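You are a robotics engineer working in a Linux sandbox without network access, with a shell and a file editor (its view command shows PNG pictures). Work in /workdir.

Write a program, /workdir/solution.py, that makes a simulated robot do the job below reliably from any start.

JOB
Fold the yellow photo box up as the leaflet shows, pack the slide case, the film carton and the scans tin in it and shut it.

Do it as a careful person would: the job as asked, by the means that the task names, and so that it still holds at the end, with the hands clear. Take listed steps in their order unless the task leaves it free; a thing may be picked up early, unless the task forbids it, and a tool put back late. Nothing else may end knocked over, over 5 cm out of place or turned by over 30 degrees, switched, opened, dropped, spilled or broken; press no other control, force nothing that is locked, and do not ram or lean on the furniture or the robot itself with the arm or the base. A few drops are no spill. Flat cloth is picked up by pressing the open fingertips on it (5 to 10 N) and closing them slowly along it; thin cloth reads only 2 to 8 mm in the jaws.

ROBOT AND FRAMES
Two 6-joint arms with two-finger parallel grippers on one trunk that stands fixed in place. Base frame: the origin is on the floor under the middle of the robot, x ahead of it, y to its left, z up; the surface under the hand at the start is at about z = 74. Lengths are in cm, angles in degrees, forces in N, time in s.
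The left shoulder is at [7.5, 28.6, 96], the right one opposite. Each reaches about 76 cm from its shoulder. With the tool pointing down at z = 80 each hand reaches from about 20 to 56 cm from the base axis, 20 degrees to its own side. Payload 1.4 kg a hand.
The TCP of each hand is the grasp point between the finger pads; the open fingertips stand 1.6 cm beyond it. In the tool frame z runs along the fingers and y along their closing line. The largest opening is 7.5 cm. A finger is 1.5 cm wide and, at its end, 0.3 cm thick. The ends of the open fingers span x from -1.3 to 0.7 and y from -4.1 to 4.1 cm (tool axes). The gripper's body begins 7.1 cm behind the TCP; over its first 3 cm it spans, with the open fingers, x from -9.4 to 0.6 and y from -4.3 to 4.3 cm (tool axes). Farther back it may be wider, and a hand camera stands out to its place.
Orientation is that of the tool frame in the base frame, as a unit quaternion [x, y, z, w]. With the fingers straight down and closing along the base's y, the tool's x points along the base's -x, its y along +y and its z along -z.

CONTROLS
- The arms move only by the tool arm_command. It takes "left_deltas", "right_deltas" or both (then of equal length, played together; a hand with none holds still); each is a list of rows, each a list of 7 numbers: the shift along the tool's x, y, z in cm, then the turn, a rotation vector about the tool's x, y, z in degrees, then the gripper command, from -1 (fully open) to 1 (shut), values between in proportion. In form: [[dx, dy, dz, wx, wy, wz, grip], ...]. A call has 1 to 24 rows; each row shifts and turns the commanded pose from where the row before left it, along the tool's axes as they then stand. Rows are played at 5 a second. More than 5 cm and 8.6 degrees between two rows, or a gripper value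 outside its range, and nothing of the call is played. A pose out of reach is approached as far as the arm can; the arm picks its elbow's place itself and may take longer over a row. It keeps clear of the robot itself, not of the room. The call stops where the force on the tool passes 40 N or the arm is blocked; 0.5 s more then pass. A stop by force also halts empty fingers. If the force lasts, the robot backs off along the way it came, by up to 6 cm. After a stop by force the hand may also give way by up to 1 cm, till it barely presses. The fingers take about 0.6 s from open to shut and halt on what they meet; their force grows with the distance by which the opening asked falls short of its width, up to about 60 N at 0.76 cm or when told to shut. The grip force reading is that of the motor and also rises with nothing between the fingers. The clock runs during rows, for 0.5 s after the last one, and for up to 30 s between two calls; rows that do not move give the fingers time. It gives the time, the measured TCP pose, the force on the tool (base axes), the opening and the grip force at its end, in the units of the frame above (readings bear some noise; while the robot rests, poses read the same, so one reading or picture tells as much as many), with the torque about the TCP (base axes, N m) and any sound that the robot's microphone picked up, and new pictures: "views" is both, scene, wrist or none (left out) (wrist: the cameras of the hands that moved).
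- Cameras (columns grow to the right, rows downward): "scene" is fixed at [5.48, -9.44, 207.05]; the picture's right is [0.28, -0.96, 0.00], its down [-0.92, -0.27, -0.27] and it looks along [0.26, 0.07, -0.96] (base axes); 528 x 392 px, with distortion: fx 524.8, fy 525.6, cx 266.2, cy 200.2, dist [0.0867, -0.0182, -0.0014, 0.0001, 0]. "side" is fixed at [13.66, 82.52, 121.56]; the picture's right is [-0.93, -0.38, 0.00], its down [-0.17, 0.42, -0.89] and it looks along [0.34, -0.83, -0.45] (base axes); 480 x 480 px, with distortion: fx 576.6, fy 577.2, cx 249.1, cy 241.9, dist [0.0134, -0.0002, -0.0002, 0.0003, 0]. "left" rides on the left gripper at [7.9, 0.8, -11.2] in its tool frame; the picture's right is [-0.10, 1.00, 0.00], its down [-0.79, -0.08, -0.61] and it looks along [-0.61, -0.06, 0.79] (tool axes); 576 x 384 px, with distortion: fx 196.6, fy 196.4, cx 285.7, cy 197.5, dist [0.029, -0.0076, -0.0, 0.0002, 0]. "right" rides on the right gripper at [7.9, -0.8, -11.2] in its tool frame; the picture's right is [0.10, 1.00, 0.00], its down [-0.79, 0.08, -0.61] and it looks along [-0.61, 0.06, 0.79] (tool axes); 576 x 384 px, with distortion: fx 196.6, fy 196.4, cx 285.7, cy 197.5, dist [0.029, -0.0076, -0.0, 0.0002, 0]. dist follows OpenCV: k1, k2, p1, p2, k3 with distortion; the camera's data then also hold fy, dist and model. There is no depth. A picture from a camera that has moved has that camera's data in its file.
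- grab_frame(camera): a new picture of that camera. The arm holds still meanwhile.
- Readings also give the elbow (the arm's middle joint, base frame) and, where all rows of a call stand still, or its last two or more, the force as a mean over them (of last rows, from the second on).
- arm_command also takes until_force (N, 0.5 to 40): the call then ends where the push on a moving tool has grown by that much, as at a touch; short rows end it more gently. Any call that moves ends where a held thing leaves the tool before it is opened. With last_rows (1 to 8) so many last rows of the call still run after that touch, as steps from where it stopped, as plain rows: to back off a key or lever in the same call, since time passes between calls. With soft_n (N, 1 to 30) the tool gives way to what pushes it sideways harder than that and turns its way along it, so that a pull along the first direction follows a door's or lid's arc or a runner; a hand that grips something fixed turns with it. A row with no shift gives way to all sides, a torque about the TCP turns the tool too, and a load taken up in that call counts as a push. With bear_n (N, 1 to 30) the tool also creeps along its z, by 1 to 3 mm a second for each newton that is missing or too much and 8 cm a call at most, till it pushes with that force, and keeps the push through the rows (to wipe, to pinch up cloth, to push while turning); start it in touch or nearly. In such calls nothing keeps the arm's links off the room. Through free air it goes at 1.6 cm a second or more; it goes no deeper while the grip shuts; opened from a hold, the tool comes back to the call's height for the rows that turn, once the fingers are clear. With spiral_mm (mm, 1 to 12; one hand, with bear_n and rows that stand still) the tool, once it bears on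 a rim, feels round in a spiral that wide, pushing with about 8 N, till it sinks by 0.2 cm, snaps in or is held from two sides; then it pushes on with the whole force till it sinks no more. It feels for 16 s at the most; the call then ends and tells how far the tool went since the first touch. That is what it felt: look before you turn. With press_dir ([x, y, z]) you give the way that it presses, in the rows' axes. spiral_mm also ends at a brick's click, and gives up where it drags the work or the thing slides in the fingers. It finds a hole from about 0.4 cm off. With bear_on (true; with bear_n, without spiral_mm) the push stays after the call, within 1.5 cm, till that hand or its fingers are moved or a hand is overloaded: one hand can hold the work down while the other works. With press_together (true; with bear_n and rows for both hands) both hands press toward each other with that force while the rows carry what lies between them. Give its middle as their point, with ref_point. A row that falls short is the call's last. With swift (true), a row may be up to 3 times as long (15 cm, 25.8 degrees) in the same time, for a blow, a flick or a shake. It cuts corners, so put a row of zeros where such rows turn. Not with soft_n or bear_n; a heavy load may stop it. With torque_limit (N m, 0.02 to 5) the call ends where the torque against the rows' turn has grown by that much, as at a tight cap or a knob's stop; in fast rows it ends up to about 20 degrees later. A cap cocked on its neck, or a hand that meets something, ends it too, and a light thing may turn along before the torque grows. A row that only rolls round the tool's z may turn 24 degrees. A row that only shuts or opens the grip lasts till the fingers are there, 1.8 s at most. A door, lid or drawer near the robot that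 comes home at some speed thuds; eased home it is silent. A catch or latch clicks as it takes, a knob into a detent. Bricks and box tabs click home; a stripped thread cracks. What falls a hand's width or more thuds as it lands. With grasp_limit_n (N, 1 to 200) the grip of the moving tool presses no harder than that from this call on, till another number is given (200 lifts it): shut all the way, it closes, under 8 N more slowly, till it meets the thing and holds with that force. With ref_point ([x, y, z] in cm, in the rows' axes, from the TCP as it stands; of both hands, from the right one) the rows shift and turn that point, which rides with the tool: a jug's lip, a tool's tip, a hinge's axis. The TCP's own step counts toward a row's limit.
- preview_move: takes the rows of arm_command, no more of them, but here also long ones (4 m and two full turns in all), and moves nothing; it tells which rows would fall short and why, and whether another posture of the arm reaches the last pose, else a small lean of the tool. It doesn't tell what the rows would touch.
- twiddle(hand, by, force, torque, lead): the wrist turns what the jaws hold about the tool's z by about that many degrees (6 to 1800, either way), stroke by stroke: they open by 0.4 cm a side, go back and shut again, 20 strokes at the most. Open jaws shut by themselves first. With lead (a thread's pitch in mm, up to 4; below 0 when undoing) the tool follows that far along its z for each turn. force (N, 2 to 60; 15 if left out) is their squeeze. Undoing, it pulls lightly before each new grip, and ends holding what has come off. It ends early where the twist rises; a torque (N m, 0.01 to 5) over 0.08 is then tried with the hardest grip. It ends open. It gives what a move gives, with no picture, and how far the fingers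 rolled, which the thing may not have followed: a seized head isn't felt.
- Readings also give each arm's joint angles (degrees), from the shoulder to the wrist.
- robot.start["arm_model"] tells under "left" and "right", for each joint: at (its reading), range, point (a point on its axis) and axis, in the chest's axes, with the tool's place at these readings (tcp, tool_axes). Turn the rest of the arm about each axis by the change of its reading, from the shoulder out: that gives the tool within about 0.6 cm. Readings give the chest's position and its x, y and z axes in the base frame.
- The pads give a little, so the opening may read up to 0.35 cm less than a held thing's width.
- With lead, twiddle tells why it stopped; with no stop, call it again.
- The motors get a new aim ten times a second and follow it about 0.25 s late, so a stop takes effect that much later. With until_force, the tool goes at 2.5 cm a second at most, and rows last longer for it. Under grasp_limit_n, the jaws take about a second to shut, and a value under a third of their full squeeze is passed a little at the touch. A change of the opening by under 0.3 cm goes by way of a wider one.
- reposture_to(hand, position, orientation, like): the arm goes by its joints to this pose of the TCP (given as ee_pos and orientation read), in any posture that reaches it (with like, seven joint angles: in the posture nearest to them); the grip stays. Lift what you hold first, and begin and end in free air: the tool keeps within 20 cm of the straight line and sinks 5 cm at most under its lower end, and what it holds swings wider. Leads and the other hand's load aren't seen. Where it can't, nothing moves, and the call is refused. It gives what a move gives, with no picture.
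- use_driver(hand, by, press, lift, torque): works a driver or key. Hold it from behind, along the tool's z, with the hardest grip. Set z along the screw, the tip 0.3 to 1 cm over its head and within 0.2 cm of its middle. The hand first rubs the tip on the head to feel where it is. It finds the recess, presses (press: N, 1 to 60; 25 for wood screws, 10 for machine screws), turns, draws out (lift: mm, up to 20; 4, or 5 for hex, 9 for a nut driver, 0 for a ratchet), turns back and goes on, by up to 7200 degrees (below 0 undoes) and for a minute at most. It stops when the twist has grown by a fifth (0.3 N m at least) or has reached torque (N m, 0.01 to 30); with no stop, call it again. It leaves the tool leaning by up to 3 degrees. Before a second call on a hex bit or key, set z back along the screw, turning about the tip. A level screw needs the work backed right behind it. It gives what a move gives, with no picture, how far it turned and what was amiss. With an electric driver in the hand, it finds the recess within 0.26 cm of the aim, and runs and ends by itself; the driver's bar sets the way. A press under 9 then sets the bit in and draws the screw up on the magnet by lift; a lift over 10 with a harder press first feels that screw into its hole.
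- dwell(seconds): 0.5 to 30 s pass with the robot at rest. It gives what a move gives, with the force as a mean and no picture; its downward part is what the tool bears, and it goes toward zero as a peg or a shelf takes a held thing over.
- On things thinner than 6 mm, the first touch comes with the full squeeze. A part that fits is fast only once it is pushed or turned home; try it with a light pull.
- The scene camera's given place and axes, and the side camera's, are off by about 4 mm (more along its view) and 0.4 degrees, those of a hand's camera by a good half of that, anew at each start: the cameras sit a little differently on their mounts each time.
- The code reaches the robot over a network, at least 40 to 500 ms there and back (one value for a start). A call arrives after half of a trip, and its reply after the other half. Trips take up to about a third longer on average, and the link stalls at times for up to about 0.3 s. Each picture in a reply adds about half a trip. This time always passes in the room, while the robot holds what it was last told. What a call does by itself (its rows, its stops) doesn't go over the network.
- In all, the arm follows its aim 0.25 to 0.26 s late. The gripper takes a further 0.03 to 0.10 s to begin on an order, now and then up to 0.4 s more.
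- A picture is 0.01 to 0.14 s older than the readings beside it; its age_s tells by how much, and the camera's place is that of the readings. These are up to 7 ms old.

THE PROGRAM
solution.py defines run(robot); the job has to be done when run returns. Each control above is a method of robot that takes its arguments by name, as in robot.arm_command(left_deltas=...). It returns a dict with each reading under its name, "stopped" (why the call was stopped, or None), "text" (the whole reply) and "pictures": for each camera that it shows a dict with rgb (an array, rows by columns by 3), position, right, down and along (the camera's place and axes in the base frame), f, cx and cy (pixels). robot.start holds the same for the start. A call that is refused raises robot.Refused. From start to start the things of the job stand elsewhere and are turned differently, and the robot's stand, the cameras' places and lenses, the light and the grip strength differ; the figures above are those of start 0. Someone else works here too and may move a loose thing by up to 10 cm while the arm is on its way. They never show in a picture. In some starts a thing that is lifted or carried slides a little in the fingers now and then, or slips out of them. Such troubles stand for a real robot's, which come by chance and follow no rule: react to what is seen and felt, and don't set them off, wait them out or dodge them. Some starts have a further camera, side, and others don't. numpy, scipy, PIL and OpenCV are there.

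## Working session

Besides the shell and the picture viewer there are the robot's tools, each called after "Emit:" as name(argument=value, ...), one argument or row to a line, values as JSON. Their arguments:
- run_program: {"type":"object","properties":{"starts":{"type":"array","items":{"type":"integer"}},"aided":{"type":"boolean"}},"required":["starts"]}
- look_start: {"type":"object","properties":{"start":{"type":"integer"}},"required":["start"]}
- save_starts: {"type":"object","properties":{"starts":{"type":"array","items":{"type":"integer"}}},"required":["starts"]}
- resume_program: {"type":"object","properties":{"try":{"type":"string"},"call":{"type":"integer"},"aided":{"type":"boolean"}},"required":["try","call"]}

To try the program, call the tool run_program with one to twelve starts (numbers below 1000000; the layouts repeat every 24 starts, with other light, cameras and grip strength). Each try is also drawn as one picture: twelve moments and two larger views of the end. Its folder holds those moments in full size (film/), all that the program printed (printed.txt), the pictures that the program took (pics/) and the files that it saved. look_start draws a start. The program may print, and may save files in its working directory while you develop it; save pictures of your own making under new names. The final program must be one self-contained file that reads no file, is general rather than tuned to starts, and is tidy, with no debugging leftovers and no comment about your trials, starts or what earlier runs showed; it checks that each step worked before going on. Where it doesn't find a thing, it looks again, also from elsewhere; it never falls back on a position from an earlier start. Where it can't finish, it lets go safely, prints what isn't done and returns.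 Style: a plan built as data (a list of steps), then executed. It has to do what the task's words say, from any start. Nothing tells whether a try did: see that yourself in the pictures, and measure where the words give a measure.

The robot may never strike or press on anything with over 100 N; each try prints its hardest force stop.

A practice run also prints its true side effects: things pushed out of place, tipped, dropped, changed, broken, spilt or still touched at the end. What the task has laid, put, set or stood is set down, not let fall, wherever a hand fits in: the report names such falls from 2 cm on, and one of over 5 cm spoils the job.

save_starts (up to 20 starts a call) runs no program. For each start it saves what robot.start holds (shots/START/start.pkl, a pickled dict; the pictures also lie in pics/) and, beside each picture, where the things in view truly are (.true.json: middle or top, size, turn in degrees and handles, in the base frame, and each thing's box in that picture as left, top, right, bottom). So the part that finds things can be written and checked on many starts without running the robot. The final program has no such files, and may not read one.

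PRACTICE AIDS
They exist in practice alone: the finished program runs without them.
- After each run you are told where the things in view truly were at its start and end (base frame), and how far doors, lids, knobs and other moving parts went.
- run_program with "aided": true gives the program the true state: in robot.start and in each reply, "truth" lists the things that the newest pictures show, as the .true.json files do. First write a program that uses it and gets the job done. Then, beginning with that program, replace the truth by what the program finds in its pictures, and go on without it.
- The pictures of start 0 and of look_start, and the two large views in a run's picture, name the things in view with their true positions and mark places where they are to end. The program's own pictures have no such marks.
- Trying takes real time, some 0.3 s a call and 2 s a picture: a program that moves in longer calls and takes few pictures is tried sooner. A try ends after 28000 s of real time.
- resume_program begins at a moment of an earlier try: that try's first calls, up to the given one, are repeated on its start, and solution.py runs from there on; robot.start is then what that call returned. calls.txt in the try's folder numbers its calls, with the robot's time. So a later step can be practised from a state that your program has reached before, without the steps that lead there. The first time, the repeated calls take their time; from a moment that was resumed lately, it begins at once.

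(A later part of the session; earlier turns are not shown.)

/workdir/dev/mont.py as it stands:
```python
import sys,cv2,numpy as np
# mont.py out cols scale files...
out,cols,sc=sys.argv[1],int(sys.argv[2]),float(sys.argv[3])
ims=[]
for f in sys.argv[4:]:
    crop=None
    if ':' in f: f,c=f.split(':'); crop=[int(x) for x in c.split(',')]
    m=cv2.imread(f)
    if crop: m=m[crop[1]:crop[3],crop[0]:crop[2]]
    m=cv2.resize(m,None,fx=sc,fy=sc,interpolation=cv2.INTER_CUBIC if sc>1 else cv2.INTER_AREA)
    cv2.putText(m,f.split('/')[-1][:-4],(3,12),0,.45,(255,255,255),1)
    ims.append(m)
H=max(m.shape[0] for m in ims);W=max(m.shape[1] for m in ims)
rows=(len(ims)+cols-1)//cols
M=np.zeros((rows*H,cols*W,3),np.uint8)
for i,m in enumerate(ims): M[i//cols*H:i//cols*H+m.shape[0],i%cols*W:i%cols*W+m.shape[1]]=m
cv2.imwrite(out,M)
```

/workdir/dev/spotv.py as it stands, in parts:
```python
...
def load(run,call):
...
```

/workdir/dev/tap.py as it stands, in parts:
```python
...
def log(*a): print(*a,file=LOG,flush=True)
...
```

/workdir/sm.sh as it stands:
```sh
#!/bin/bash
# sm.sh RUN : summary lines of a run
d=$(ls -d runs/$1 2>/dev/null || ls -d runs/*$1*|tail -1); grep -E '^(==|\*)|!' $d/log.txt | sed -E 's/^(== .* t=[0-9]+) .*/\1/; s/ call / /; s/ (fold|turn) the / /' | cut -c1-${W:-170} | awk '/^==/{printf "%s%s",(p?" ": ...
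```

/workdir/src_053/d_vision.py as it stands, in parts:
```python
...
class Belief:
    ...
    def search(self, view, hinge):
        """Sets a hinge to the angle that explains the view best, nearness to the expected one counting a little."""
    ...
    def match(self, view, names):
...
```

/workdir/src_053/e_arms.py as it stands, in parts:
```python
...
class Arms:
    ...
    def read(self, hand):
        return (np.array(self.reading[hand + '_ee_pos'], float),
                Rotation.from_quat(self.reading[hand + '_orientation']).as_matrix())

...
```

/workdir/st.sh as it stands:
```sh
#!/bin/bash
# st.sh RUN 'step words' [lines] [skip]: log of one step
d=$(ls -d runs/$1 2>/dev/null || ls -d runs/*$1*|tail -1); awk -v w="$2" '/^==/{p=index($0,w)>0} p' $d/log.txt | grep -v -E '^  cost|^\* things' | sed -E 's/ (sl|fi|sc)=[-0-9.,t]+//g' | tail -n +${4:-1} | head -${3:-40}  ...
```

```bash
cd /workdir; ./sm.sh 053_start79 | grep -v 'things' | cut -c1-170 | head -50; W=170 ./st.sh 053_start79 'set the right side' 48
```

```text
* box [45.0 18.9 -4.0] leaflet [64.7 32.0 7.1] edge [22, 22, 22] 3s
== right side up 7 t=3
* place [43 18 -5] 0s
* aside slide case right [36.0 -26.0 0.0] 4.8 tilt 0 skew 0
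* spot sl[47.9 -7.8 -73.1]e[0.2 0.2 -0.1] fi[59.4 0.8 -29.5]e[0.1 0.4 -1.5] sc[34.1 -6.6 0.0]e[0.1 0.1 -25.0]
* spot sl[36.2 -26.0 0.0]e[-0.1 0.0 0.0] fi[59.4 0.8 -29.5]e[0.1 0.4 -1.5] sc[34.1 -6.6 0.0]e[0.1 0.1 -25.0]
* aside film carton left [44.0 -18.0 -30.0] 4.8 tilt 40 skew 0
* spot sl[36.2 -26.0 0.0]e[-0.1 0.0 0.0] fi[59.5 0.7 -28.1]e[0.2 0.3 -0.1] sc[34.1 -6.6 0.0]e[0.1 0.1 -25.0]
* spot sl[36.2 -26.0 0.0]e[-0.1 0.0 0.0] fi[44.4 -18.4 -30.0]e[0.3 -0.1 0.0] sc[34.1 -6.6 0.0]e[0.1 0.1 -25.0]
* drag [-2.0 -0.9 -0.0]
* carried [43.8 18.4 -4.5]
* drag [-0.8 -0.4 -0.0]
* carried [43.5 18.4 -4.5]
== left side up 123 t=225
* place [40 4 -5] 12s
* aside film carton right [48.0 -28.0 30.0] 4.8 tilt 0 skew 0
* spot sl[36.5 -25.8 0.0]e[0.2 0.2 0.0] fi[44.1 -18.2 -29.5]e[0.0 0.1 0.5] sc[34.1 -6.6 0.0]e[0.1 0.1 -25.0]
* spot sl[36.5 -25.8 0.0]e[0.2 0.2 0.0] fi[48.1 -28.0 30.0]e[0.1 -0.0 -1.0] sc[34.1 -6.6 0.0]e[0.1 0.1 -25.0]
* aside scans tin right [28.0 -28.0 60.0] 4.8 tilt 0 skew 0
* spot sl[36.5 -25.8 0.0]e[0.2 0.2 0.0] fi[48.1 -28.0 30.0]e[0.1 -0.0 -1.0] sc[34.1 -6.5 0.0]e[0.1 0.2 -25.0]
* spot sl[36.5 -25.8 0.0]e[0.2 0.2 0.0] fi[48.1 -28.0 30.0]e[0.1 -0.0 -1.0] sc[28.0 -28.1 60.0]e[0.1 -0.1 -27.0]
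* carried [40.7 3.8 -7.1]
== lift the edge of the inner wall 207 t=390 == left back ear in 231 t=427 == right back ear in 244 t=452 == left front ear in 259 t=478 == right front ear in 274 t=504 =
* RECOVER ['the right side does not stand upright']
* RECOVER ['the right side does not stand upright']
* RECOVER ['the right side does not stand upright']
* RECOVER ['the right side does not stand upright']
* RECOVER ['the right side does not stand upright']
* RECOVER ['the right side does not stand upright']
* RECOVER ['the right side does not stand upright']
* RECOVER ['the right side does not stand upright']
* RECOVER ['the right side does not stand upright']
* RECOVER ['the right side does not stand upright']
* RECOVER ['the right side does not stand upright']
== END 506 t=846
Stopped: the right side does not stand upright. Not done: set the right side upright; roll the inner wall over the ears; fold the left wing up; fold the right wing up; fo
== set the right side upright call 313 t=569 LS=84 RS=52 LFE=96 RFE=96 LBE=92 RBE=91 FW=49 IW=21
314 l [4.9 9.7 7.4] F[1 0 -1] g0.0 
318 l [-0.2 9.8 7.1] F[3 -1 -1] g0.0 
319 l [-0.1 9.8 0.4] F[-1 1 2] g0.0 
320 l [-0.1 9.8 0.1] F[-1 2 19] g0.0 
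  stance right [  3.  27.   0. 180.] left
322 r a0.2 I[-1.8 8.5] O[3.6 8.2] r-4 F[1 -3 0] g5.5 
323 r a0.2 I[-1.8 8.5] O[3.6 8.2] r-4 F[1 -2 -0] g5.5 
324 look right moved [-0.0 -0.0 -0.1] err [0.1 0.1 0.3] 417 
325 r a-0.0 I[-5.3 4.2] O[0.2 3.8] r-3 F[-1 5 -0] g5.5 RS=85
326 r a0.2 I[-3.5 8.1] O[1.9 7.7] r-4 F[1 1 -1] g5.5 RS=67 FW=48
327 look right moved [0.0 -0.0 -0.0] err [0.1 0.1 0.2] 371 RS:84>68(67) 
* RECOVER ['the right side does not stand upright']
328 l [0.4 9.6 8.1] F[-0 0 -2] g0.0 
331 look scene moved [-0.1 -0.1 0.1] err [-0.0 0.0 0.4] 523 
334 l [-0.3 9.9 7.3] F[-3 1 1] g0.0 
335 l [-0.4 10.0 0.3] F[-2 0 5] g0.0 
336 l [-0.5 9.9 0.2] F[-2 1 17] g0.0 
  stance right [  3.  27.   0. 180.] left
338 r a0.2 I[-1.9 8.5] O[3.6 8.1] r-4 F[2 -3 -1] g5.5 
339 r a0.2 I[-1.8 8.5] O[3.6 8.1] r-4 F[1 -2 1] g5.5 
340 look right moved [0.1 -0.0 -0.0] err [0.0 0.0 0.3] 417 
341 r a0.1 I[-5.3 4.1] O[0.2 3.7] r-4 F[-2 5 -1] g5.5 RS=85
342 r a0.2 I[-3.6 8.2] O[1.9 7.8] r-4 F[0 -1 -2] g5.5 RS=67
343 look right moved [0.0 -0.0 -0.0] err [0.1 0.0 0.3] 373 RS:84>69(67) 
* RECOVER ['the right side does not stand upright']
344 l [0.1 9.7 8.3] F[1 0 -2] g0.0 
347 look scene moved [-0.0 0.0 0.1] err [0.1 0.0 0.4] 524 
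350 l [-0.2 9.9 7.4] F[-0 -0 1] g0.0 
351 l [-0.2 9.9 0.3] F[-1 1 2] g0.0 
352 l [-0.2 9.8 0.2] F[-4 1 16] g0.0 
  stance right [  3.  27.   0. 180.] left
354 r a0.2 I[-1.9 8.4] O[3.5 8.0] r-4 F[1 -2 0] g5.5 
355 r a0.2 I[-1.9 8.4] O[3.6 8.0] r-4 F[1 -2 0] g5.5 
356 look right moved [0.1 0.0 0.1] err [0.1 0.1 0.4] 451 FW:47>54(48) IW:23>16(21) 
357 r a0.1 I[-5.4 4.1] O[0.1 3.8] r-4 F[-2 6 -1] g5.5 RS=85
358 r a0.2 I[-3.5 8.2] O[2.0 7.8] r-4 F[-1 2 -1] g5.5 RS=67
359 look right moved [0.0 -0.0 0.0] err [0.2 0.0 0.4] 392 FW:54>54(48) IW:16>16(21) RS:84>70(67) 
* RECOVER ['the right side does not stand upright']
360 l [0.4 9.4 8.4] F[0 0 -2] g0.0 
363 look scene moved [-0.1 -0.0 -0.0] err [0.1 0.0 0.4] 524 
366 l [-0.2 9.9 7.4] F[-2 0 -0] g0.0 
367 l [-0.2 10.0 0.4] F[0 0 2] g0.0 
368 l [-0.1 9.8 0.2] F[-3 2 18] g0.0 
  stance right [  3.  27.   0. 180.] left
370 r a0.2 I[-1.9 8.5] O[3.6 8.1] r-4 F[2 -2 1] g5.5 
371 r a0.2 I[-1.9 8.5] O[3.6 8.1] r-4 F[1 -2 0] g5.5 
372 look right moved [0.0 -0.0 0.0] err [0.1 -0.0 0.4] 422 FW:51>54(48) IW:16>15(21) 
```

```bash
cd /workdir && cat runs/053_start94/log.txt | cut -c1-200; ls runs/053_start94/pics; python3 dev/mont.py v/a.png 2 1.3 $(ls runs/053_start94/pics/*scene.png | head -2) runs/052_start70/pics/$(ls runs/052_start70/pics | grep scene.png | sed -n 2p)
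```

```text
== END call 6 t=3 LS=-0 RS=-0 LFE=-0 RFE=-0 LBE=0 RBE=0 FW=-0 WT=-0 IW=-0 BW=-0 LID=0 FLAP=0 LW=0 RW=0
000_left.json
000_left.png
000_right.json
000_right.png
000_scene.json
000_scene.png
000_side.json
000_side.png
001_left.json
001_left.png
002_right.json
002_right.png
005_scene.json
005_scene.png
006_scene.json
006_scene.png
007_scene.json
007_scene.png
```

View /workdir/v/a.png

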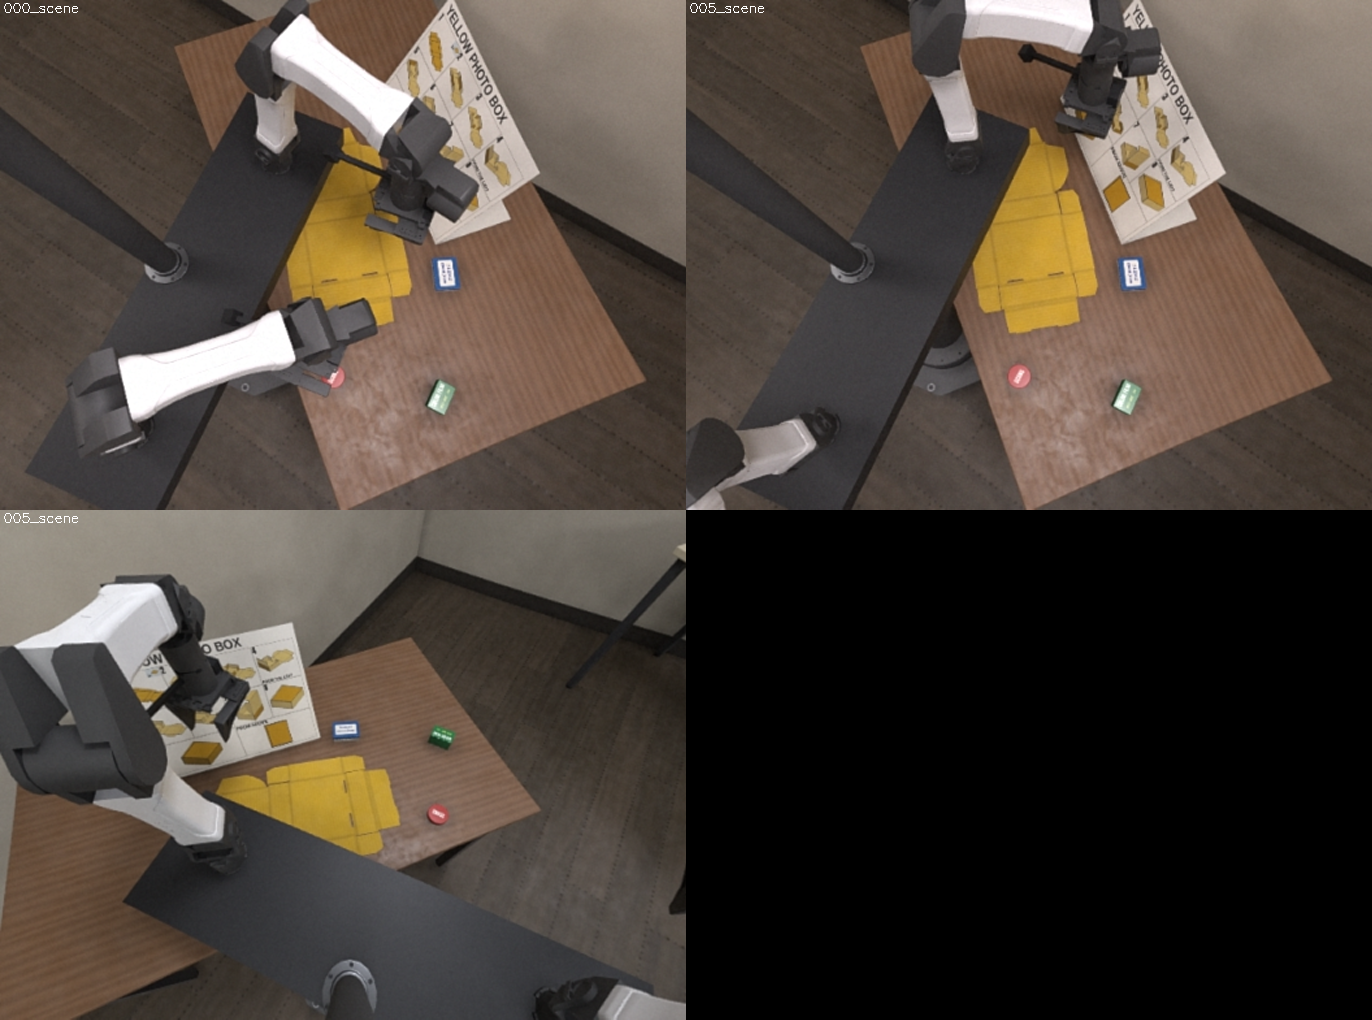

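```bash
cd /workdir && grep -n 'RS=\|^==' runs/053_start79/log.txt | sed -E 's/ (sl|fi|sc)=[-0-9.,t]+//g' | cut -c1-150 | awk 'NR<=62'
```

```text
4:== fold the right side up call 7 t=3
57:57 l a-0.7 I[-0.0 0.0] O[4.4 2.1] r25 F[3 -1 23] g4.9 RS=28
58:58 l a-0.1 I[0.2 2.6] O[7.7 2.6] r0 F[-0 -1 2] g7.5 RS=7 B=43.8,18.0,-5
67:67 l a-0.7 I[-0.6 -0.0] O[2.9 3.3] r43 F[5 1 19] g4.9 RS=53 B=43.7,18.1,-5
68:68 l a-0.0 I[-0.6 2.6] O[6.9 2.6] r0 F[1 -6 1] g7.5 RS=23
76:76 l a-0.3 I[-1.2 0.0] O[4.9 0.1] r1 F[1 -2 19] g6.1 RS=27 B=43.8,18.0,-5
77:77 l a-0.8 I[-1.2 -0.3] O[1.9 2.9] r45 F[6 3 22] g4.4 RS=76 B=43.4,18.2,-4
78:78 l a-0.0 I[-1.1 2.6] O[6.4 2.7] r0 F[0 -5 2] g7.5 RS=38 B=43.5,18.2,-5
84:84 l a0.2 I[-2.4 0.5] O[5.0 0.5] r0 F[-1 0 5] g7.5 RS=37
85:85 l a0.2 I[-2.4 0.4] O[5.0 0.5] r0 F[-2 -5 7] g7.5 RS=36
86:86 l a-0.4 I[-1.9 0.0] O[3.9 0.2] r2 F[3 2 22] g5.9 RS=46 RBE=-4 B=43.5,18.2,-4
87:87 l a-0.6 I[-2.5 -0.4] O[-1.6 0.5] r43 F[2 -5 25] g1.3 RS=135 RFE=-1 RBE=-2 B=43.7,18.4,-6
88:88 l a0.0 I[-2.5 2.6] O[5.0 2.6] r0 F[-1 -5 2] g7.5 RS=67 RBE=0 B=43.7,18.6,-7
90:90 l a0.0 I[-3.0 1.6] O[3.6 1.7] r1 F[-0 1 3] g6.6 RS=62 RBE=-2 B=43.5,18.6,-7
91:91 l a-0.0 I[-2.7 1.1] O[3.9 1.3] r2 F[0 1 4] g6.6 RS=54 RBE=-3 BW=1 B=43.2,18.5,-6,t1
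92:92 l a-0.0 I[-2.8 0.7] O[3.8 0.9] r2 F[1 -2 4] g6.6 RS=48 RBE=-4 B=42.9,18.3,-5,t1
93:93 l a0.0 I[-2.7 0.6] O[3.9 0.7] r2 F[0 -3 5] g6.6 RS=44 BW=0 B=42.9,18.3,-5
94:94 l a0.1 I[-2.7 0.5] O[3.9 0.7] r2 F[-0 1 6] g6.6 RS=43 B=42.9,18.2,-5
95:95 l a0.1 I[-2.7 0.4] O[3.9 0.6] r2 F[-2 1 9] g6.6 RS=41 RBE=-3
96:96 l a-0.5 I[-2.1 0.0] O[2.4 0.4] r4 F[5 2 20] g4.5 RS=56 RBE=-6 B=42.9,18.2,-4
97:97 l a-1.1 I[-2.5 -0.5] O[-1.5 0.5] r45 F[3 -12 34] g1.5 RS=120 LBE=1 RBE=-5 B=42.4,19.6,-12
98:98 l a-1.1 I[-2.6 -0.5] O[-1.6 0.5] r44 F[2 -3 24] g1.4 RS=121 RBE=1 B=42.6,19.8,-13
99:99 l a-0.0 I[-2.5 2.6] O[5.0 2.6] r-0 F[1 -5 1] g7.5 RS=66 B=42.9,19.7,-13
101:101 l a-0.1 I[-3.4 1.5] O[2.8 1.5] r0 F[1 -4 2] g6.2 RS=63 RBE=-1 B=42.5,19.7,-13
102:102 l a-0.1 I[-2.9 1.1] O[2.7 1.2] r1 F[2 -3 3] g5.6 RS=56 B=42.2,19.7,-13
103:103 l a-0.1 I[-2.8 0.7] O[2.8 0.9] r1 F[-1 -1 4] g5.6 RS=52 RBE=-3 BW=1 B=42.0,19.5,-12,t1
104:104 l a-0.1 I[-2.8 0.5] O[2.8 0.7] r1 F[-0 -3 3] g5.6 RS=48 RBE=-4 BW=0 B=41.8,19.5,-12
105:105 l a-0.1 I[-2.8 0.3] O[2.9 0.4] r1 F[-0 -1 4] g5.6 RS=45 B=41.8,19.4,-11
107:107 l a-0.7 I[-2.3 -0.2] O[1.5 0.0] r3 F[4 -0 24] g3.8 RS=53 RBE=-5 B=41.8,19.3,-11
108:108 l a-0.7 I[-2.7 -0.2] O[-0.7 1.9] r46 F[2 -4 26] g2.8 RS=102 RBE=-22 B=41.7,19.5,-11
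110:110 l a0.1 I[-2.6 2.6] O[4.8 2.6] r-0 F[1 -6 1] g7.5 RS=65 RBE=-8 B=42.2,19.4,-11
112:112 l a0.0 I[-3.3 1.2] O[2.9 1.3] r1 F[-1 4 2] g6.2 RS=60 B=41.1,19.4,-10
113:113 l a-0.1 I[-2.7 0.9] O[2.9 1.0] r1 F[1 -2 4] g5.6 RS=56 RBE=-7 B=41.0,19.4,-10
114:114 l a-0.1 I[-2.6 0.7] O[3.0 0.9] r2 F[0 1 5] g5.6 RS=53 RBE=-6
115:115 l a-0.0 I[-2.6 0.5] O[3.0 0.6] r2 F[0 1 4] g5.6 RS=48 RBE=-4 B=40.8,19.4,-10
116:116 l a-0.0 I[-2.7 0.3] O[2.9 0.4] r2 F[-0 -1 5] g5.6 RS=44 B=40.5,19.5,-10
117:117 l a0.1 I[-2.7 0.2] O[2.9 0.4] r1 F[0 -2 7] g5.6 RS=43
118:118 l a-0.4 I[-2.4 -0.1] O[1.2 0.0] r3 F[3 -1 18] g3.6 RS=48 B=40.7,19.4,-10
119:119 l a-0.4 I[-3.4 -0.4] O[-1.3 1.6] r45 F[3 -9 29] g2.9 RS=100 RBE=-23 B=40.6,19.6,-11
120:120 l a-0.5 I[-3.1 -0.1] O[-1.1 2.0] r46 F[2 -5 26] g2.9 RS=101 B=40.8,19.6,-11
121:121 l a0.1 I[-3.1 2.7] O[4.4 2.7] r-0 F[1 -4 1] g7.5 RS=66 RBE=-9 B=41.2,19.5,-11
124:== fold the left side up call 123 t=225 RS=66 RBE=-9
157:156 l a-0.0 I[-0.0 3.1] r-9 F[-0 -0 6] g0.3 RS=88 B=41.6,19.6,-12
158:157 l a14.7 I[2.1 3.2] r-8 F[-2 -6 2] g0.3 RS=89 B=41.0,4.1,-6
159:158 l a-0.2 I[-1.6 7.3] O[3.0 7.2] r-8 F[1 1 -2] g4.5 RS=67 B=40.6,4.2,-6
168:166 r a-0.5 I[0.5 0.5] O[5.6 0.3] r-2 F[3 1 14] g5.1 LS=1 RS=66 B=40.5,4.2,-6
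210:== lift the edge of the inner wall call 207 t=390 LS=84 RS=66 RBE=-9
235:== turn the left back ear in call 231 t=427 LS=83 RS=66 RBE=-9 IW=19
248:== turn the right back ear in call 244 t=452 LS=68 RS=66 LBE=92 RBE=-9 IW=19
259:256 l a-4.0 I[-4.5 3.1] O[-0.0 2.6] r-7 F[-1 -4 -1] g4.5 RS=53 RBE=163
263:== turn the left front ear in call 259 t=478 LS=68 RS=53 LBE=92 RBE=91 IW=19
277:== turn the right front ear in call 274 t=504 LS=67 RS=53 LFE=96 LBE=92 RBE=91 IW=19
287:284 r a5.1 I[-3.9 2.7] O[0.4 2.5] r-7 F[2 -5 2] g4.5 RS=45 RFE=172
289:286 r a10.0 I[-4.0 8.5] O[0.3 8.4] r-6 F[1 -4 1] g4.5 RS=51 RFE=97
291:== fold the front wall up call 287 t=526 LS=67 RS=51 LFE=96 RFE=96 LBE=92 RBE=91 IW=19
301:298 r a0.1 I[-1.8 8.7] r-30 F[2 3 1] g0.0 LS=68 RS=52 LFE=100 RFE=103 FW=94 WT=6 IW=30
305:== set the left side upright call 301 t=551 LS=68 RS=52 LFE=96 RFE=96 LBE=92 RBE=91 FW=49 IW=21
317:== set the right side upright call 313 t=569 LS=84 RS=52 LFE=96 RFE=96 LBE=92 RBE=91 FW=49 IW=21
327:325 r a-0.0 I[-5.3 4.2] O[0.2 3.8] r-3 F[-1 5 -0] g5.5 RS=85
328:326 r a0.2 I[-3.5 8.1] O[1.9 7.7] r-4 F[1 1 -1] g5.5 RS=67 FW=48
342:341 r a0.1 I[-5.3 4.1] O[0.2 3.7] r-4 F[-2 5 -1] g5.5 RS=85
343:342 r a0.2 I[-3.6 8.2] O[1.9 7.8] r-4 F[0 -1 -2] g5.5 RS=67
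```

```bash
cd /workdir && python3 - <<'EOP'
import json,glob,numpy as np
np.set_printoptions(precision=2,suppress=True)
for f in sorted(glob.glob('runs/05[23]_start*/pics/000_scene.json')):
    j=json.load(open(f)); print(f.split('/')[1],np.array(j['position']),np.array(j['along']),round(j['f']),j.get('width'),j.get('cx'))
EOP
cat src/b_arm.py | sed -n 60,105p; sed -n 60,95p src/d_vision.py
```

```text
052_start48 [ 11.04 -15.37 170.49] [ 0.27  0.2  -0.94] 372 None 266.2
052_start49 [ 55.6   -7.01 178.69] [-0.11  0.09 -0.99] 472 None 266.2
052_start50 [ 49.63  18.33 207.44] [-0.16 -0.03 -0.99] 497 None 266.2
052_start51 [ 48.98  -5.   176.33] [-0.03  0.   -1.  ] 349 None 266.2
052_start52 [ 86.52  -3.28 209.68] [-0.28  0.03 -0.96] 525 None 266.2
052_start53 [  5.72   9.54 213.61] [ 0.28 -0.06 -0.96] 525 None 266.2
052_start56 [  4.87  -5.43 213.17] [ 0.32  0.11 -0.94] 525 None 266.2
052_start60 [ 50.34  34.9  173.14] [-0.12 -0.32 -0.94] 354 None 266.2
052_start61 [-15.7   18.77 208.19] [ 0.35 -0.1  -0.93] 525 None 266.2
052_start63 [ 38.39  19.36 175.25] [ 0.09 -0.22 -0.97] 358 None 266.2
052_start69 [ 42.48  14.37 179.44] [-0.13 -0.14 -0.98] 302 None 266.2
052_start70 [  1.43   2.57 148.68] [ 0.44  0.19 -0.88] 234 None 266.2
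053_start78 [ 12.56 -23.03 172.91] [ 0.18  0.13 -0.98] 311 None 266.2
053_start79 [ 49.61  52.56 170.83] [-0.07 -0.39 -0.92] 384 None 266.2
053_start81 [ 47.44  -3.86 181.85] [-0.14  0.08 -0.99] 397 None 266.2
053_start82 [ 99.75  10.56 138.46] [-0.82 -0.1  -0.56] 525 None 266.2
053_start83 [ 21.38  32.66 180.75] [ 0.22 -0.28 -0.93] 384 None 266.2
053_start88 [ 62.88  35.82 212.2 ] [-0.23 -0.2  -0.95] 525 None 266.2
053_start89 [  9.73 -19.57 173.4 ] [ 0.26  0.23 -0.94] 391 None 266.2
053_start90 [ 74.84  38.56 209.42] [-0.28 -0.19 -0.94] 525 None 266.2
053_start91 [ 18.77 -15.07 187.04] [ 0.14  0.26 -0.96] 418 None 266.2
053_start92 [ 37.91   5.4  177.26] [-0.11 -0.01 -0.99] 402 None 266.2
053_start94 [ 39.49 -10.   178.73] [-0.12  0.26 -0.96] 356 None 266.2
053_start95 [  4.63  -8.08 173.15] [ 0.28  0.07 -0.96] 358 None 266.2
    return np.array([[link, *centre, radius] for link, a, b, radius in rods
                     for centre in np.linspace(a, b, int(norm(np.subtract(a, b)) / spacing) + 2)])


# Links: 0 forearm, 1 wrist, 2 gripper body and camera, 3 upper arm.
ARM_SHAPE = spheres_along([
    (0, (-3, 0, -22), (0, 0, -2), 3.7), (0, (0.6, -1.8, 0.7), (0.6, 1.8, 0.7), 3.2),
    (1, (-7.5, 0, 0.8), (-3, 0, 0.4), 2.8), (1, (-7.3, 0, -2.3), (1.4, 0, -2.9), 2.8),
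    (2, (-4.4, 0, -18.1), (-4.4, 0, -12), 2.9), (2, (-8.6, -3.9, -8.5), (-8.6, 3.9, -8.5), 1.1),
    (2, (-0.6, -4.0, -8.0), (-0.6, 4.0, -8.0), 1.1), (2, (-5.9, -3.7, -8.4), (-3.3, -3.7, -8.4), 1.1),
    (2, (-5.9, 3.7, -8.4), (-3.3, 3.7, -8.4), 1.1), (2, (2, 0, -12.2), (6, 0, -12.2), 0.9),
    (2, (8.6, -0.5, -12.1), (8.6, 0.5, -12.1), 1.7), (3, (0, 0, -14), (0, 0, 0), 4.5)], 3.0)
# One finger, from its pad's face outward.
FINGER_SHAPE = spheres_along([
    (2, (0.2, 0.25, 1.3), (0.4, 2.3, -6.4), 0.3), (2, (-0.6, 0.25, 1.2), (-9.3, 2.3, -6.2), 0.3),
    (2, (-2.5, 0.3, -0.5), (-9.2, 0.3, -6.2), 0.3), (2, (0.4, 0.3, -1), (0.4, 0.3, -6.4), 0.3)], 1.4)
RADII = np.r_[ARM_SHAPE[:, 4], FINGER_SHAPE[:, 4], FINGER_SHAPE[:, 4]]


def arm_spheres(hand, q, gap):
    """Centres of the spheres that stand for the arm; RADII gives their sizes."""
    points, _, frames = chain(hand, q)
    parts = []
    for link, (point, frame) in enumerate(((3, 2), (4, 3), (6, 5), (2, 1))):
        parts.append(points[..., point, None, :] + ARM_SHAPE[ARM_SHAPE[:, 0] == link, 1:4] @ transposed(frames[frame]))
    finger = FINGER_SHAPE[:, 1:4] + np.asarray(gap)[..., None, None] / 2 * Y
    for mirror in (1, -1):
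        parts.append(points[..., 6, None, :] + (finger * [1, mirror, 1]) @ transposed(frames[5]))
    return np.concatenate(parts, -2)


def trunk_gap(spheres):
    """Clearance between an arm and the robot's own cross beam."""
    out = np.stack([spheres[..., 0] - 16.2, abs(spheres[..., 1]) - 43.7, abs(spheres[..., 2] - 82.7) - 3.7], -1)
    return (norm(np.maximum(out, 0)) + np.minimum(out.max(-1), 0) - RADII).min(-1)


def arms_gap(many, other, which=slice(None)):
    """Clearance of each arm posture in many from all the postures in other, going by all spheres or some of them."""
    many, other, radii = many[..., which, :], other[..., which, :], RADII[which]
    a, b = many.reshape(-1, 3), other.reshape(-1, 3)
    theirs = np.tile(radii, len(b) // len(radii))
    gaps = np.concatenate([(cdist(part, b) - theirs).min(1) for part in np.array_split(a, len(a) // 500 + 1)])
    return (gaps.reshape(many.shape[:-1]) - radii).min(-1)



class Belief:
    """Gaussian estimate of the box (place, hinge angles) and of the errors of arms and cameras."""

    def __init__(self, start):
        self.slots, mean, spread = {}, [], []
        parts = [('box', [0] * 3, [50] * 3)] + [(name, [0], [0.2]) for name in HINGES]
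        for hand, s in HANDS.items():
            parts += [((hand, 'joints'), [0, 0.4, 0.3, 0, -0.3, 0.3], [0.6, 0.5, 0.7, 2.5, 1.5, 2.7]),
                      ((hand, 'stand'), [0.3, 0.35 * s, 0, 0.3 * s, -0.6, 0], [0.3, 0.35, 0.3, 0.35, 0.35, 0.15]),
                      ((hand, 'mount'), [0] * 6, [0.2] * 3 + [0.25] * 3), ((hand, 'play'), [0] * 6, [1] * 6)]
        parts += [(('scene', 'mount'), [0] * 6, [0.5] * 3 + [0.4] * 3), (('scene', 'play'), [0] * 6, [1] * 6)]
        for key, value, sigma in parts:
            self.slots[key] = np.arange(len(mean), len(mean) + len(value))
            mean += value
            spread += sigma
        causes, self.mounts = np.diag(spread), {'scene': None}
        for hand in HANDS:
            causes[self.slots[hand, 'stand'][0]] += 0.39 * causes[self.slots[hand, 'joints'][3]]   # a pitch error sits near the gripper
            R = Rotation.from_quat(start[hand + '_orientation']).as_matrix()
            picture = start['pictures'][hand]
            self.mounts[hand] = R.T @ np.subtract(picture['position'], start[hand + '_ee_pos']), R.T @ camera_axes(picture)
        self.x, self.cov = np.array(mean, float), causes @ causes.T

    def __getitem__(self, key):
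        return self.x[self.slots[key]]

    def expect(self, key, value=None, spread=None):
        """Sets a part of the estimate and forgets how it depended on the rest."""
        i = self.slots[key]
        if value is not None:
            self.x[i] = value
        if spread is not None:
            self.cov[i], self.cov[:, i] = 0, 0
            self.cov[i, i] = np.square(spread)
```

```bash
cd /workdir && cat > dev/folds.py <<'EOP'
import sys,re,glob
for d in sys.argv[1:]:
  for f in sorted(glob.glob(f'runs/{d}*/log.txt')):
    L=open(f).read().split('\n== '); out=[]
    for k,b in enumerate(L):
        m=re.match(r'fold the (left side|right side|left wing|right wing|flap) up',b)
        if not m: continue
        key={'left side':'LS','right side':'RS','left wing':'LW','right wing':'RW','flap':'FLAP'}[m[1]]
        st=re.findall(r'stance (\w+) \[(.*?)\]',b)
        if not st: continue
        tail=b[b.rfind('stance'):]; n=tail.count(' look ')-1
        s=[float(x) for x in st[-1][1].split()]
        e=re.search(key+r'=(\d+)',L[k+1].split('\n')[0]) if k+1<len(L) else None
        out.append(f"{key} {st[-1][0][0]} l{s[1]:.0f}/{s[3]:.0f} n{n}>{e and e[1]}")
    print(f.split('/')[1][:3],f.split('/')[1][9:],' | '.join(out))
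EOP
python3 dev/folds.py 049 052 053
```

```text
049 30 RS r l0/180 n4>88 | LS l l18/180 n7>84 | LW l l-9/0 n4>97 | RW l l0/180 n4>102 | FLAP l l-18/0 n3>57
049 31 RS l l-18/180 n5>80 | LS r l-27/0 n5>84 | LW l l18/0 n4>95 | RW l l0/0 n4>96 | FLAP l l-18/0 n3>53
049 34 RS l l9/0 n5>87 | LS l l27/180 n6>80 | LW l l0/0 n5>97 | RW l l0/180 n5>88 | FLAP l l-9/0 n3>56
049 35 RS l l-18/180 n4>84 | LS l l36/180 n6>81 | LW l l27/180 n4>98 | RW l l-9/0 n4>96 | FLAP l l-18/0 n3>58
049 38 RS l l0/0 n5>89 | LS l l0/180 n6>87 | LW l l-9/180 n4>97 | RW l l0/180 n6>97 | FLAP l l-18/0 n3>57
049 40 RS l l0/0 n5>84 | LS l l18/180 n4>84 | LW l l-9/180 n5>97 | RW l l0/0 n5>95 | FLAP l l-9/0 n3>57
049 41 RS l l0/0 n4>81 | LS r l-27/0 n5>80 | LW l l18/0 n5>96 | RW l l0/180 n5>97 | FLAP l l-18/0 n3>57
049 42 RS l l0/0 n4>84 | LS l l9/180 n5>88 | LW l l18/0 n4>96 | RW l l0/180 n5>96 | FLAP l l-18/0 n3>55
049 43 RS l l-9/180 n5>84 | LS l l18/180 n5>82 | LW l l0/180 n4>98 | RW l l0/0 n4>96 | FLAP l l-18/0 n3>56
049 44 RS l l9/0 n4>86 | LS l l27/180 n5>84 | LW l l18/0 n5>96 | RW l l0/180 n5>96 | FLAP l l-18/0 n3>56
049 47 RS l l-9/0 n4>87 | LS l l27/180 n5>82 | LW l l9/0 n0>96 | RW l l0/0 n5>92 | FLAP l l-18/0 n5>57
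049 57 LS r l-36/0 n5>82 | RS l l-18/0 n5>84
052 48 RS l l-9/0 n4>85 | LS r l-27/0 n5>80 | LW l l18/0 n6>94 | RW l l0/0 n4>97 | FLAP l l-18/0 n4>55
052 49 LS r l-27/0 n4>87 | RS r l36/180 n6>82 | LW l l-27/180 n4>97 | RW l l9/0 n5>95 | FLAP l l-18/0 n3>56
052 50 RS l l0/0 n7>84 | LS l l18/180 n5>86 | LW l l9/0 n4>97 | RW l l0/0 n5>94 | FLAP l l-18/0 n3>54
052 51 RS r l18/180 n4>87 | LS l l27/180 n5>85 | LW l l27/180 n6>97 | RW l l0/0 n4>97 | FLAP l l-18/0 n3>61
052 52 RS r l36/180 n4>77 | LS l l27/180 n6>82 | LW l l36/180 n4>96 | RW l l-27/0 n4>97 | FLAP l l-27/0 n3>55
052 53 LS r l-27/0 n5>88 | RS r l27/180 n4>83 | LW l l18/0 n4>96 | RW l l0/180 n5>98 | FLAP l l-18/0 n3>55
052 56 RS l l-18/180 n5>80 | LS l l27/180 n5>83 | LW l l36/180 n4>93 | RW l l-27/0 n4>96 | FLAP l l-27/0 n3>53
052 60 LS r l-36/0 n5>84 | RS l l-9/0 n4>87 | LW l l9/0 n4>96 | RW l l0/180 n5>96 | FLAP l l-18/0 n3>57
052 61 LS l l9/180 n4>86 | RS l l-9/0 n4>80 | LW l l18/0 n4>97 | RW l l0/0 n5>96 | FLAP l l-9/0 n3>57
052 63 LS l l36/180 n5>82 | RS l l-27/0 n5>77 | LW l l27/0 n4>94 | RW l l-18/0 n4>96 | FLAP l l-18/0 n3>53
052 69 RS l l0/0 n4>87 | LS l l9/180 n4>83 | LW l l9/0 n4>96 | RW l l0/180 n5>87 | FLAP l l-9/0 n3>58
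052 70 
053 78 RS r l0/180 n4>87 | LS r l-36/0 n5>82 | LW l l0/0 n7>89 | RW l l-9/180 n5>95 | FLAP l l-9/0 n3>57
053 79 RS l l-27/180 n7>66 | LS r l-27/0 n6>84
053 81 LS r l-36/0 n5>84 | RS l l-9/0 n5>85 | LW l l-18/180 n4>96 | RW l l0/180 n4>95 | FLAP l l-18/0 n3>58
053 82 RS l l9/0 n5>86 | LS l l27/180 n5>85 | LW l l9/0 n4>97 | RW l l0/0 n4>95 | FLAP l l-9/0 n3>57
053 83 RS l l0/180 n1>84 | LS l l27/180 n5>83 | LW l l27/180 n4>97 | RW l l0/0 n4>96 | FLAP l l-18/0 n3>56
053 88 RS l l0/0 n5>86 | LS l l18/180 n5>80 | LW l l9/0 n4>96 | RW l l0/180 n6>95 | FLAP l l-18/0 n3>58
053 89 RS l l-9/0 n4>85 | LS r l-27/0 n5>84 | LW l l9/0 n4>98 | RW l l0/180 n6>95 | FLAP l l-18/0 n1>56
053 90 RS l l0/0 n4>88 | LS l l9/180 n4>85 | LW l l18/0 n4>98 | RW l l0/180 n4>97 | FLAP l l-18/0 n3>55
053 91 RS l l-9/180 n5>84 | LS r l-27/0 n5>84 | LW l l9/0 n5>96 | RW l l0/180 n4>96 | FLAP l l-18/0 n3>59
053 92 RS l l9/0 n4>87 | LS l l27/180 n6>86 | LW l l18/0 n4>97 | RW l l0/180 n4>96 | FLAP l l-18/0 n3>59
053 94 
053 95 RS l l-9/0 n4>89 | LS l l27/180 n5>80 | LW l l27/0 n4>96 | RW l l0/180 n5>95 | FLAP l l-9/0 n3>58
```

```bash
cd /workdir && grep -n 'look.*RS:' runs/053_start79/log.txt | cut -c1-150 | head -24; for r in 052_start52 052_start63 049_start31 052_start56; do echo $r; W=150 ./st.sh $r 'right side up' 200 | grep -E 'RS[=:]' | tail -7; done
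```

```text
59:59 look left moved [-0.0 0.0 -0.4] err [-0.2 0.3 0.1] 107 RS:15>6(7) 
69:69 look left moved [-0.1 0.0 0.3] err [-0.2 0.3 0.4] 104 RS:30>24(23) 
79:79 look left moved [-0.3 0.2 0.1] err [-0.3 0.3 0.5] 84 RS:53>38(38) 
89:89 look left moved [0.3 0.4 -1.9] err [-0.3 0.4 0.6] 110 RS:70>66(67) 
100:100 look left moved [-0.0 0.6 -5.9] err [0.5 -0.2 0.7] 99 RS:70>76(66) RFE:-7>0(-1) RBE:-7>-7(1) 
111:111 look left moved [-0.5 -0.3 1.8] err [0.7 -0.2 0.5] 89 RS:76>78(65) RFE:-7>0(-1) 
122:122 look left moved [-0.9 0.1 0.7] err [0.8 -0.2 1.2] 91 RS:78>79(66) RFE:-7>0(-1) 
155:154 look left moved [0.1 0.1 -0.2] err [0.3 0.2 0.3] 159 RS:73>72(66) 
160:159 look left moved [0.7 -0.2 -2.1] err [0.1 -0.4 -1.1] 150 RS:72>72(67) 
165:163 look right moved [-0.1 0.2 0.6] err [0.0 -0.2 -0.5] 209 RS:72>72(67) 
171:169 look right moved [-0.2 -0.0 0.2] err [0.1 -0.0 -0.3] 180 LS:15>2(0) RS:72>71(66) 
177:175 look right moved [-0.1 -0.0 0.0] err [0.1 0.1 -0.3] 173 LS:15>9(8) RS:71>71(66) 
185:183 look right moved [-0.1 -0.1 0.5] err [-0.1 -0.0 0.2] 167 RS:71>71(66) 
192:190 look right moved [-0.2 -0.3 -0.6] err [-0.2 -0.2 -0.4] 157 LS:70>54(47) RS:71>71(66) 
200:198 look right moved [0.2 0.7 -0.3] err [0.1 0.5 -0.7] 176 LS:70>75(72) LBE:-7>-9(0) RS:71>71(66) 
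208:206 look right moved [-0.3 -0.4 -0.1] err [-0.2 0.2 -0.8] 203 LS:75>89(84) LBE:-7>-10(-0) RS:71>71(66) 
215:212 look left moved [-0.0 -0.0 0.5] err [-0.2 0.2 -0.3] 139 LS:89>88(84) LBE:-10>-9(-0) RS:71>71(66) 
224:221 look left moved [-0.0 0.1 0.4] err [-0.3 0.1 0.0] 118 IW:15>6(6) LS:88>88(83) LBE:-9>-9(-0) RS:71>71(66) 
233:230 look left moved [0.1 -0.5 0.4] err [-0.3 0.1 0.5] 140 IW:30>21(19) LBE:-9>-9(-0) RS:71>71(66) 
242:239 look left moved [0.0 0.1 -0.1] err [-0.2 0.3 0.4] 166 LBE:-9>-9(-0) RS:71>71(66) 
247:244 look left moved [-0.0 0.1 -0.3] err [-0.3 0.4 0.1] 157 LS:84>70(68) LBE:85>92(92) RS:71>71(66) 
262:259 look left moved [0.1 0.0 -0.0] err [-0.0 0.4 0.7] 144 RS:66>57(53) RBE:85>90(91) 
271:269 look right moved [0.1 -0.1 0.3] err [0.1 0.3 1.0] 129 RS:57>58(53) 
276:274 look right moved [0.1 0.1 -0.7] err [0.1 0.3 0.2] 106 LFE:85>96(96) RS:58>58(53) 
052_start52
62 r a0.8 I[-4.4 -0.5] O[-3.4 0.4] r42 F[-1 5 20] g1.3 RS=133 RFE=-1 RBE=-1 B=41.9,4.4,-12
64 r a-0.2 I[-4.3 2.7] O[3.2 2.7] r-0 F[4 -4 0] g7.5 RS=77 B=41.9,4.6,-12
65 look right moved [-1.0 0.8 -0.5] err [-0.2 0.4 0.0] 218 RS:70>81(77) RFE:-7>-3(-1) 
== set the right side upright call 249 t=467 LS=83 RS=62 LFE=96 RFE=96 LBE=93 RBE=89 FW=47 IW=24
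260 r a0.0 I[-5.4 4.0] O[0.2 3.6] r-3 F[-2 4 -2] g5.5 RS=87
261 r a0.1 I[-3.6 8.3] O[1.9 7.9] r-4 F[-1 0 -1] g5.5 RS=78
262 look right moved [0.0 0.0 0.0] err [-0.1 0.3 -0.4] 405 RS:84>79(78) 
052_start63
105 l a-0.4 I[-3.0 0.6] O[0.3 0.7] r1 F[3 0 16] g3.3 RS=93 B=41.0,6.8,5
107 l a-0.3 I[-3.8 1.1] O[3.7 0.7] r-3 F[-1 -2 1] g7.5 RS=77 RFE=-1 RBE=-1 B=40.2,7.1,4
109 look left moved [-0.5 0.1 -0.9] err [0.3 -0.5 0.4] 115 LFE:-9>-9(-0) RS:76>83(77) 
== set the right side upright call 250 t=555 LS=83 RS=61 LFE=97 RFE=98 LBE=98 RBE=92 FW=44 IW=28
256 r a-0.0 I[-5.3 4.1] O[0.2 3.7] r-4 F[-3 5 -2] g5.5 RS=85
257 r a0.3 I[-3.5 8.2] O[2.0 7.8] r-4 F[-0 0 -2] g5.5 RS=78
258 look right moved [-0.0 -0.0 0.0] err [0.2 0.8 0.8] 248 IW:17>17(28) RS:84>80(78) 
049_start31
89 l a-0.6 I[-3.7 -0.8] O[-2.7 0.1] r43 F[4 7 24] g1.3 RS=141 RFE=-8 RBE=-8 B=42.4,18.8,-3
90 l a-0.7 I[-3.7 -0.9] O[-2.7 0.1] r43 F[5 1 26] g1.4 RS=138 RFE=-7 RBE=-7 B=42.3,18.9,-3
91 l a-0.0 I[-3.6 2.5] O[3.8 2.6] r0 F[1 -5 1] g7.5 RS=80 RFE=0 RBE=0 B=42.3,19.0,-3
92 look left moved [-0.1 -0.1 0.5] err [1.0 -0.6 -0.3] 135 RS:72>86(80) RFE:-7>-2(-0) RBE:-7>-7(-0) 
== set the right side upright call 271 t=594 LS=84 RS=64 LFE=97 RFE=96 LBE=94 RBE=89 FW=47 IW=24
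281 r a0.1 I[-5.4 4.1] O[0.1 3.7] r-4 F[-3 5 -1] g5.5 RS=86
282 r a0.1 I[-3.4 8.2] O[2.1 7.8] r-4 F[-1 1 -2] g5.5 RS=81
052_start56
55 l a-0.5 I[-3.6 -0.5] O[-2.5 0.6] r44 F[1 5 19] g1.6 RS=134 RFE=0 B=44.9,21.1,12
56 l a-0.5 I[-3.6 -0.5] O[-2.6 0.5] r44 F[0 3 20] g1.4 RS=136 RFE=-4 RBE=-4
57 l a0.0 I[-3.6 2.5] O[3.9 2.6] r0 F[-0 -5 1] g7.5 RS=80 RFE=-1 RBE=-1 B=44.7,21.1,12
58 look left moved [-0.0 -0.0 0.3] err [0.5 -0.4 1.0] 147 RS:71>87(80) RBE:-7>-8(-1) 
== set the right side upright call 261 t=505 LS=83 RS=64 LFE=95 RFE=96 LBE=94 RBE=88 FW=46 IW=24
272 r a0.1 I[-5.4 3.9] O[0.1 3.5] r-4 F[-1 4 -1] g5.5 RS=87
273 r a0.2 I[-3.4 8.3] O[2.1 7.9] r-4 F[-2 2 -1] g5.5 RS=81 B=42.8,0.7,-9
```

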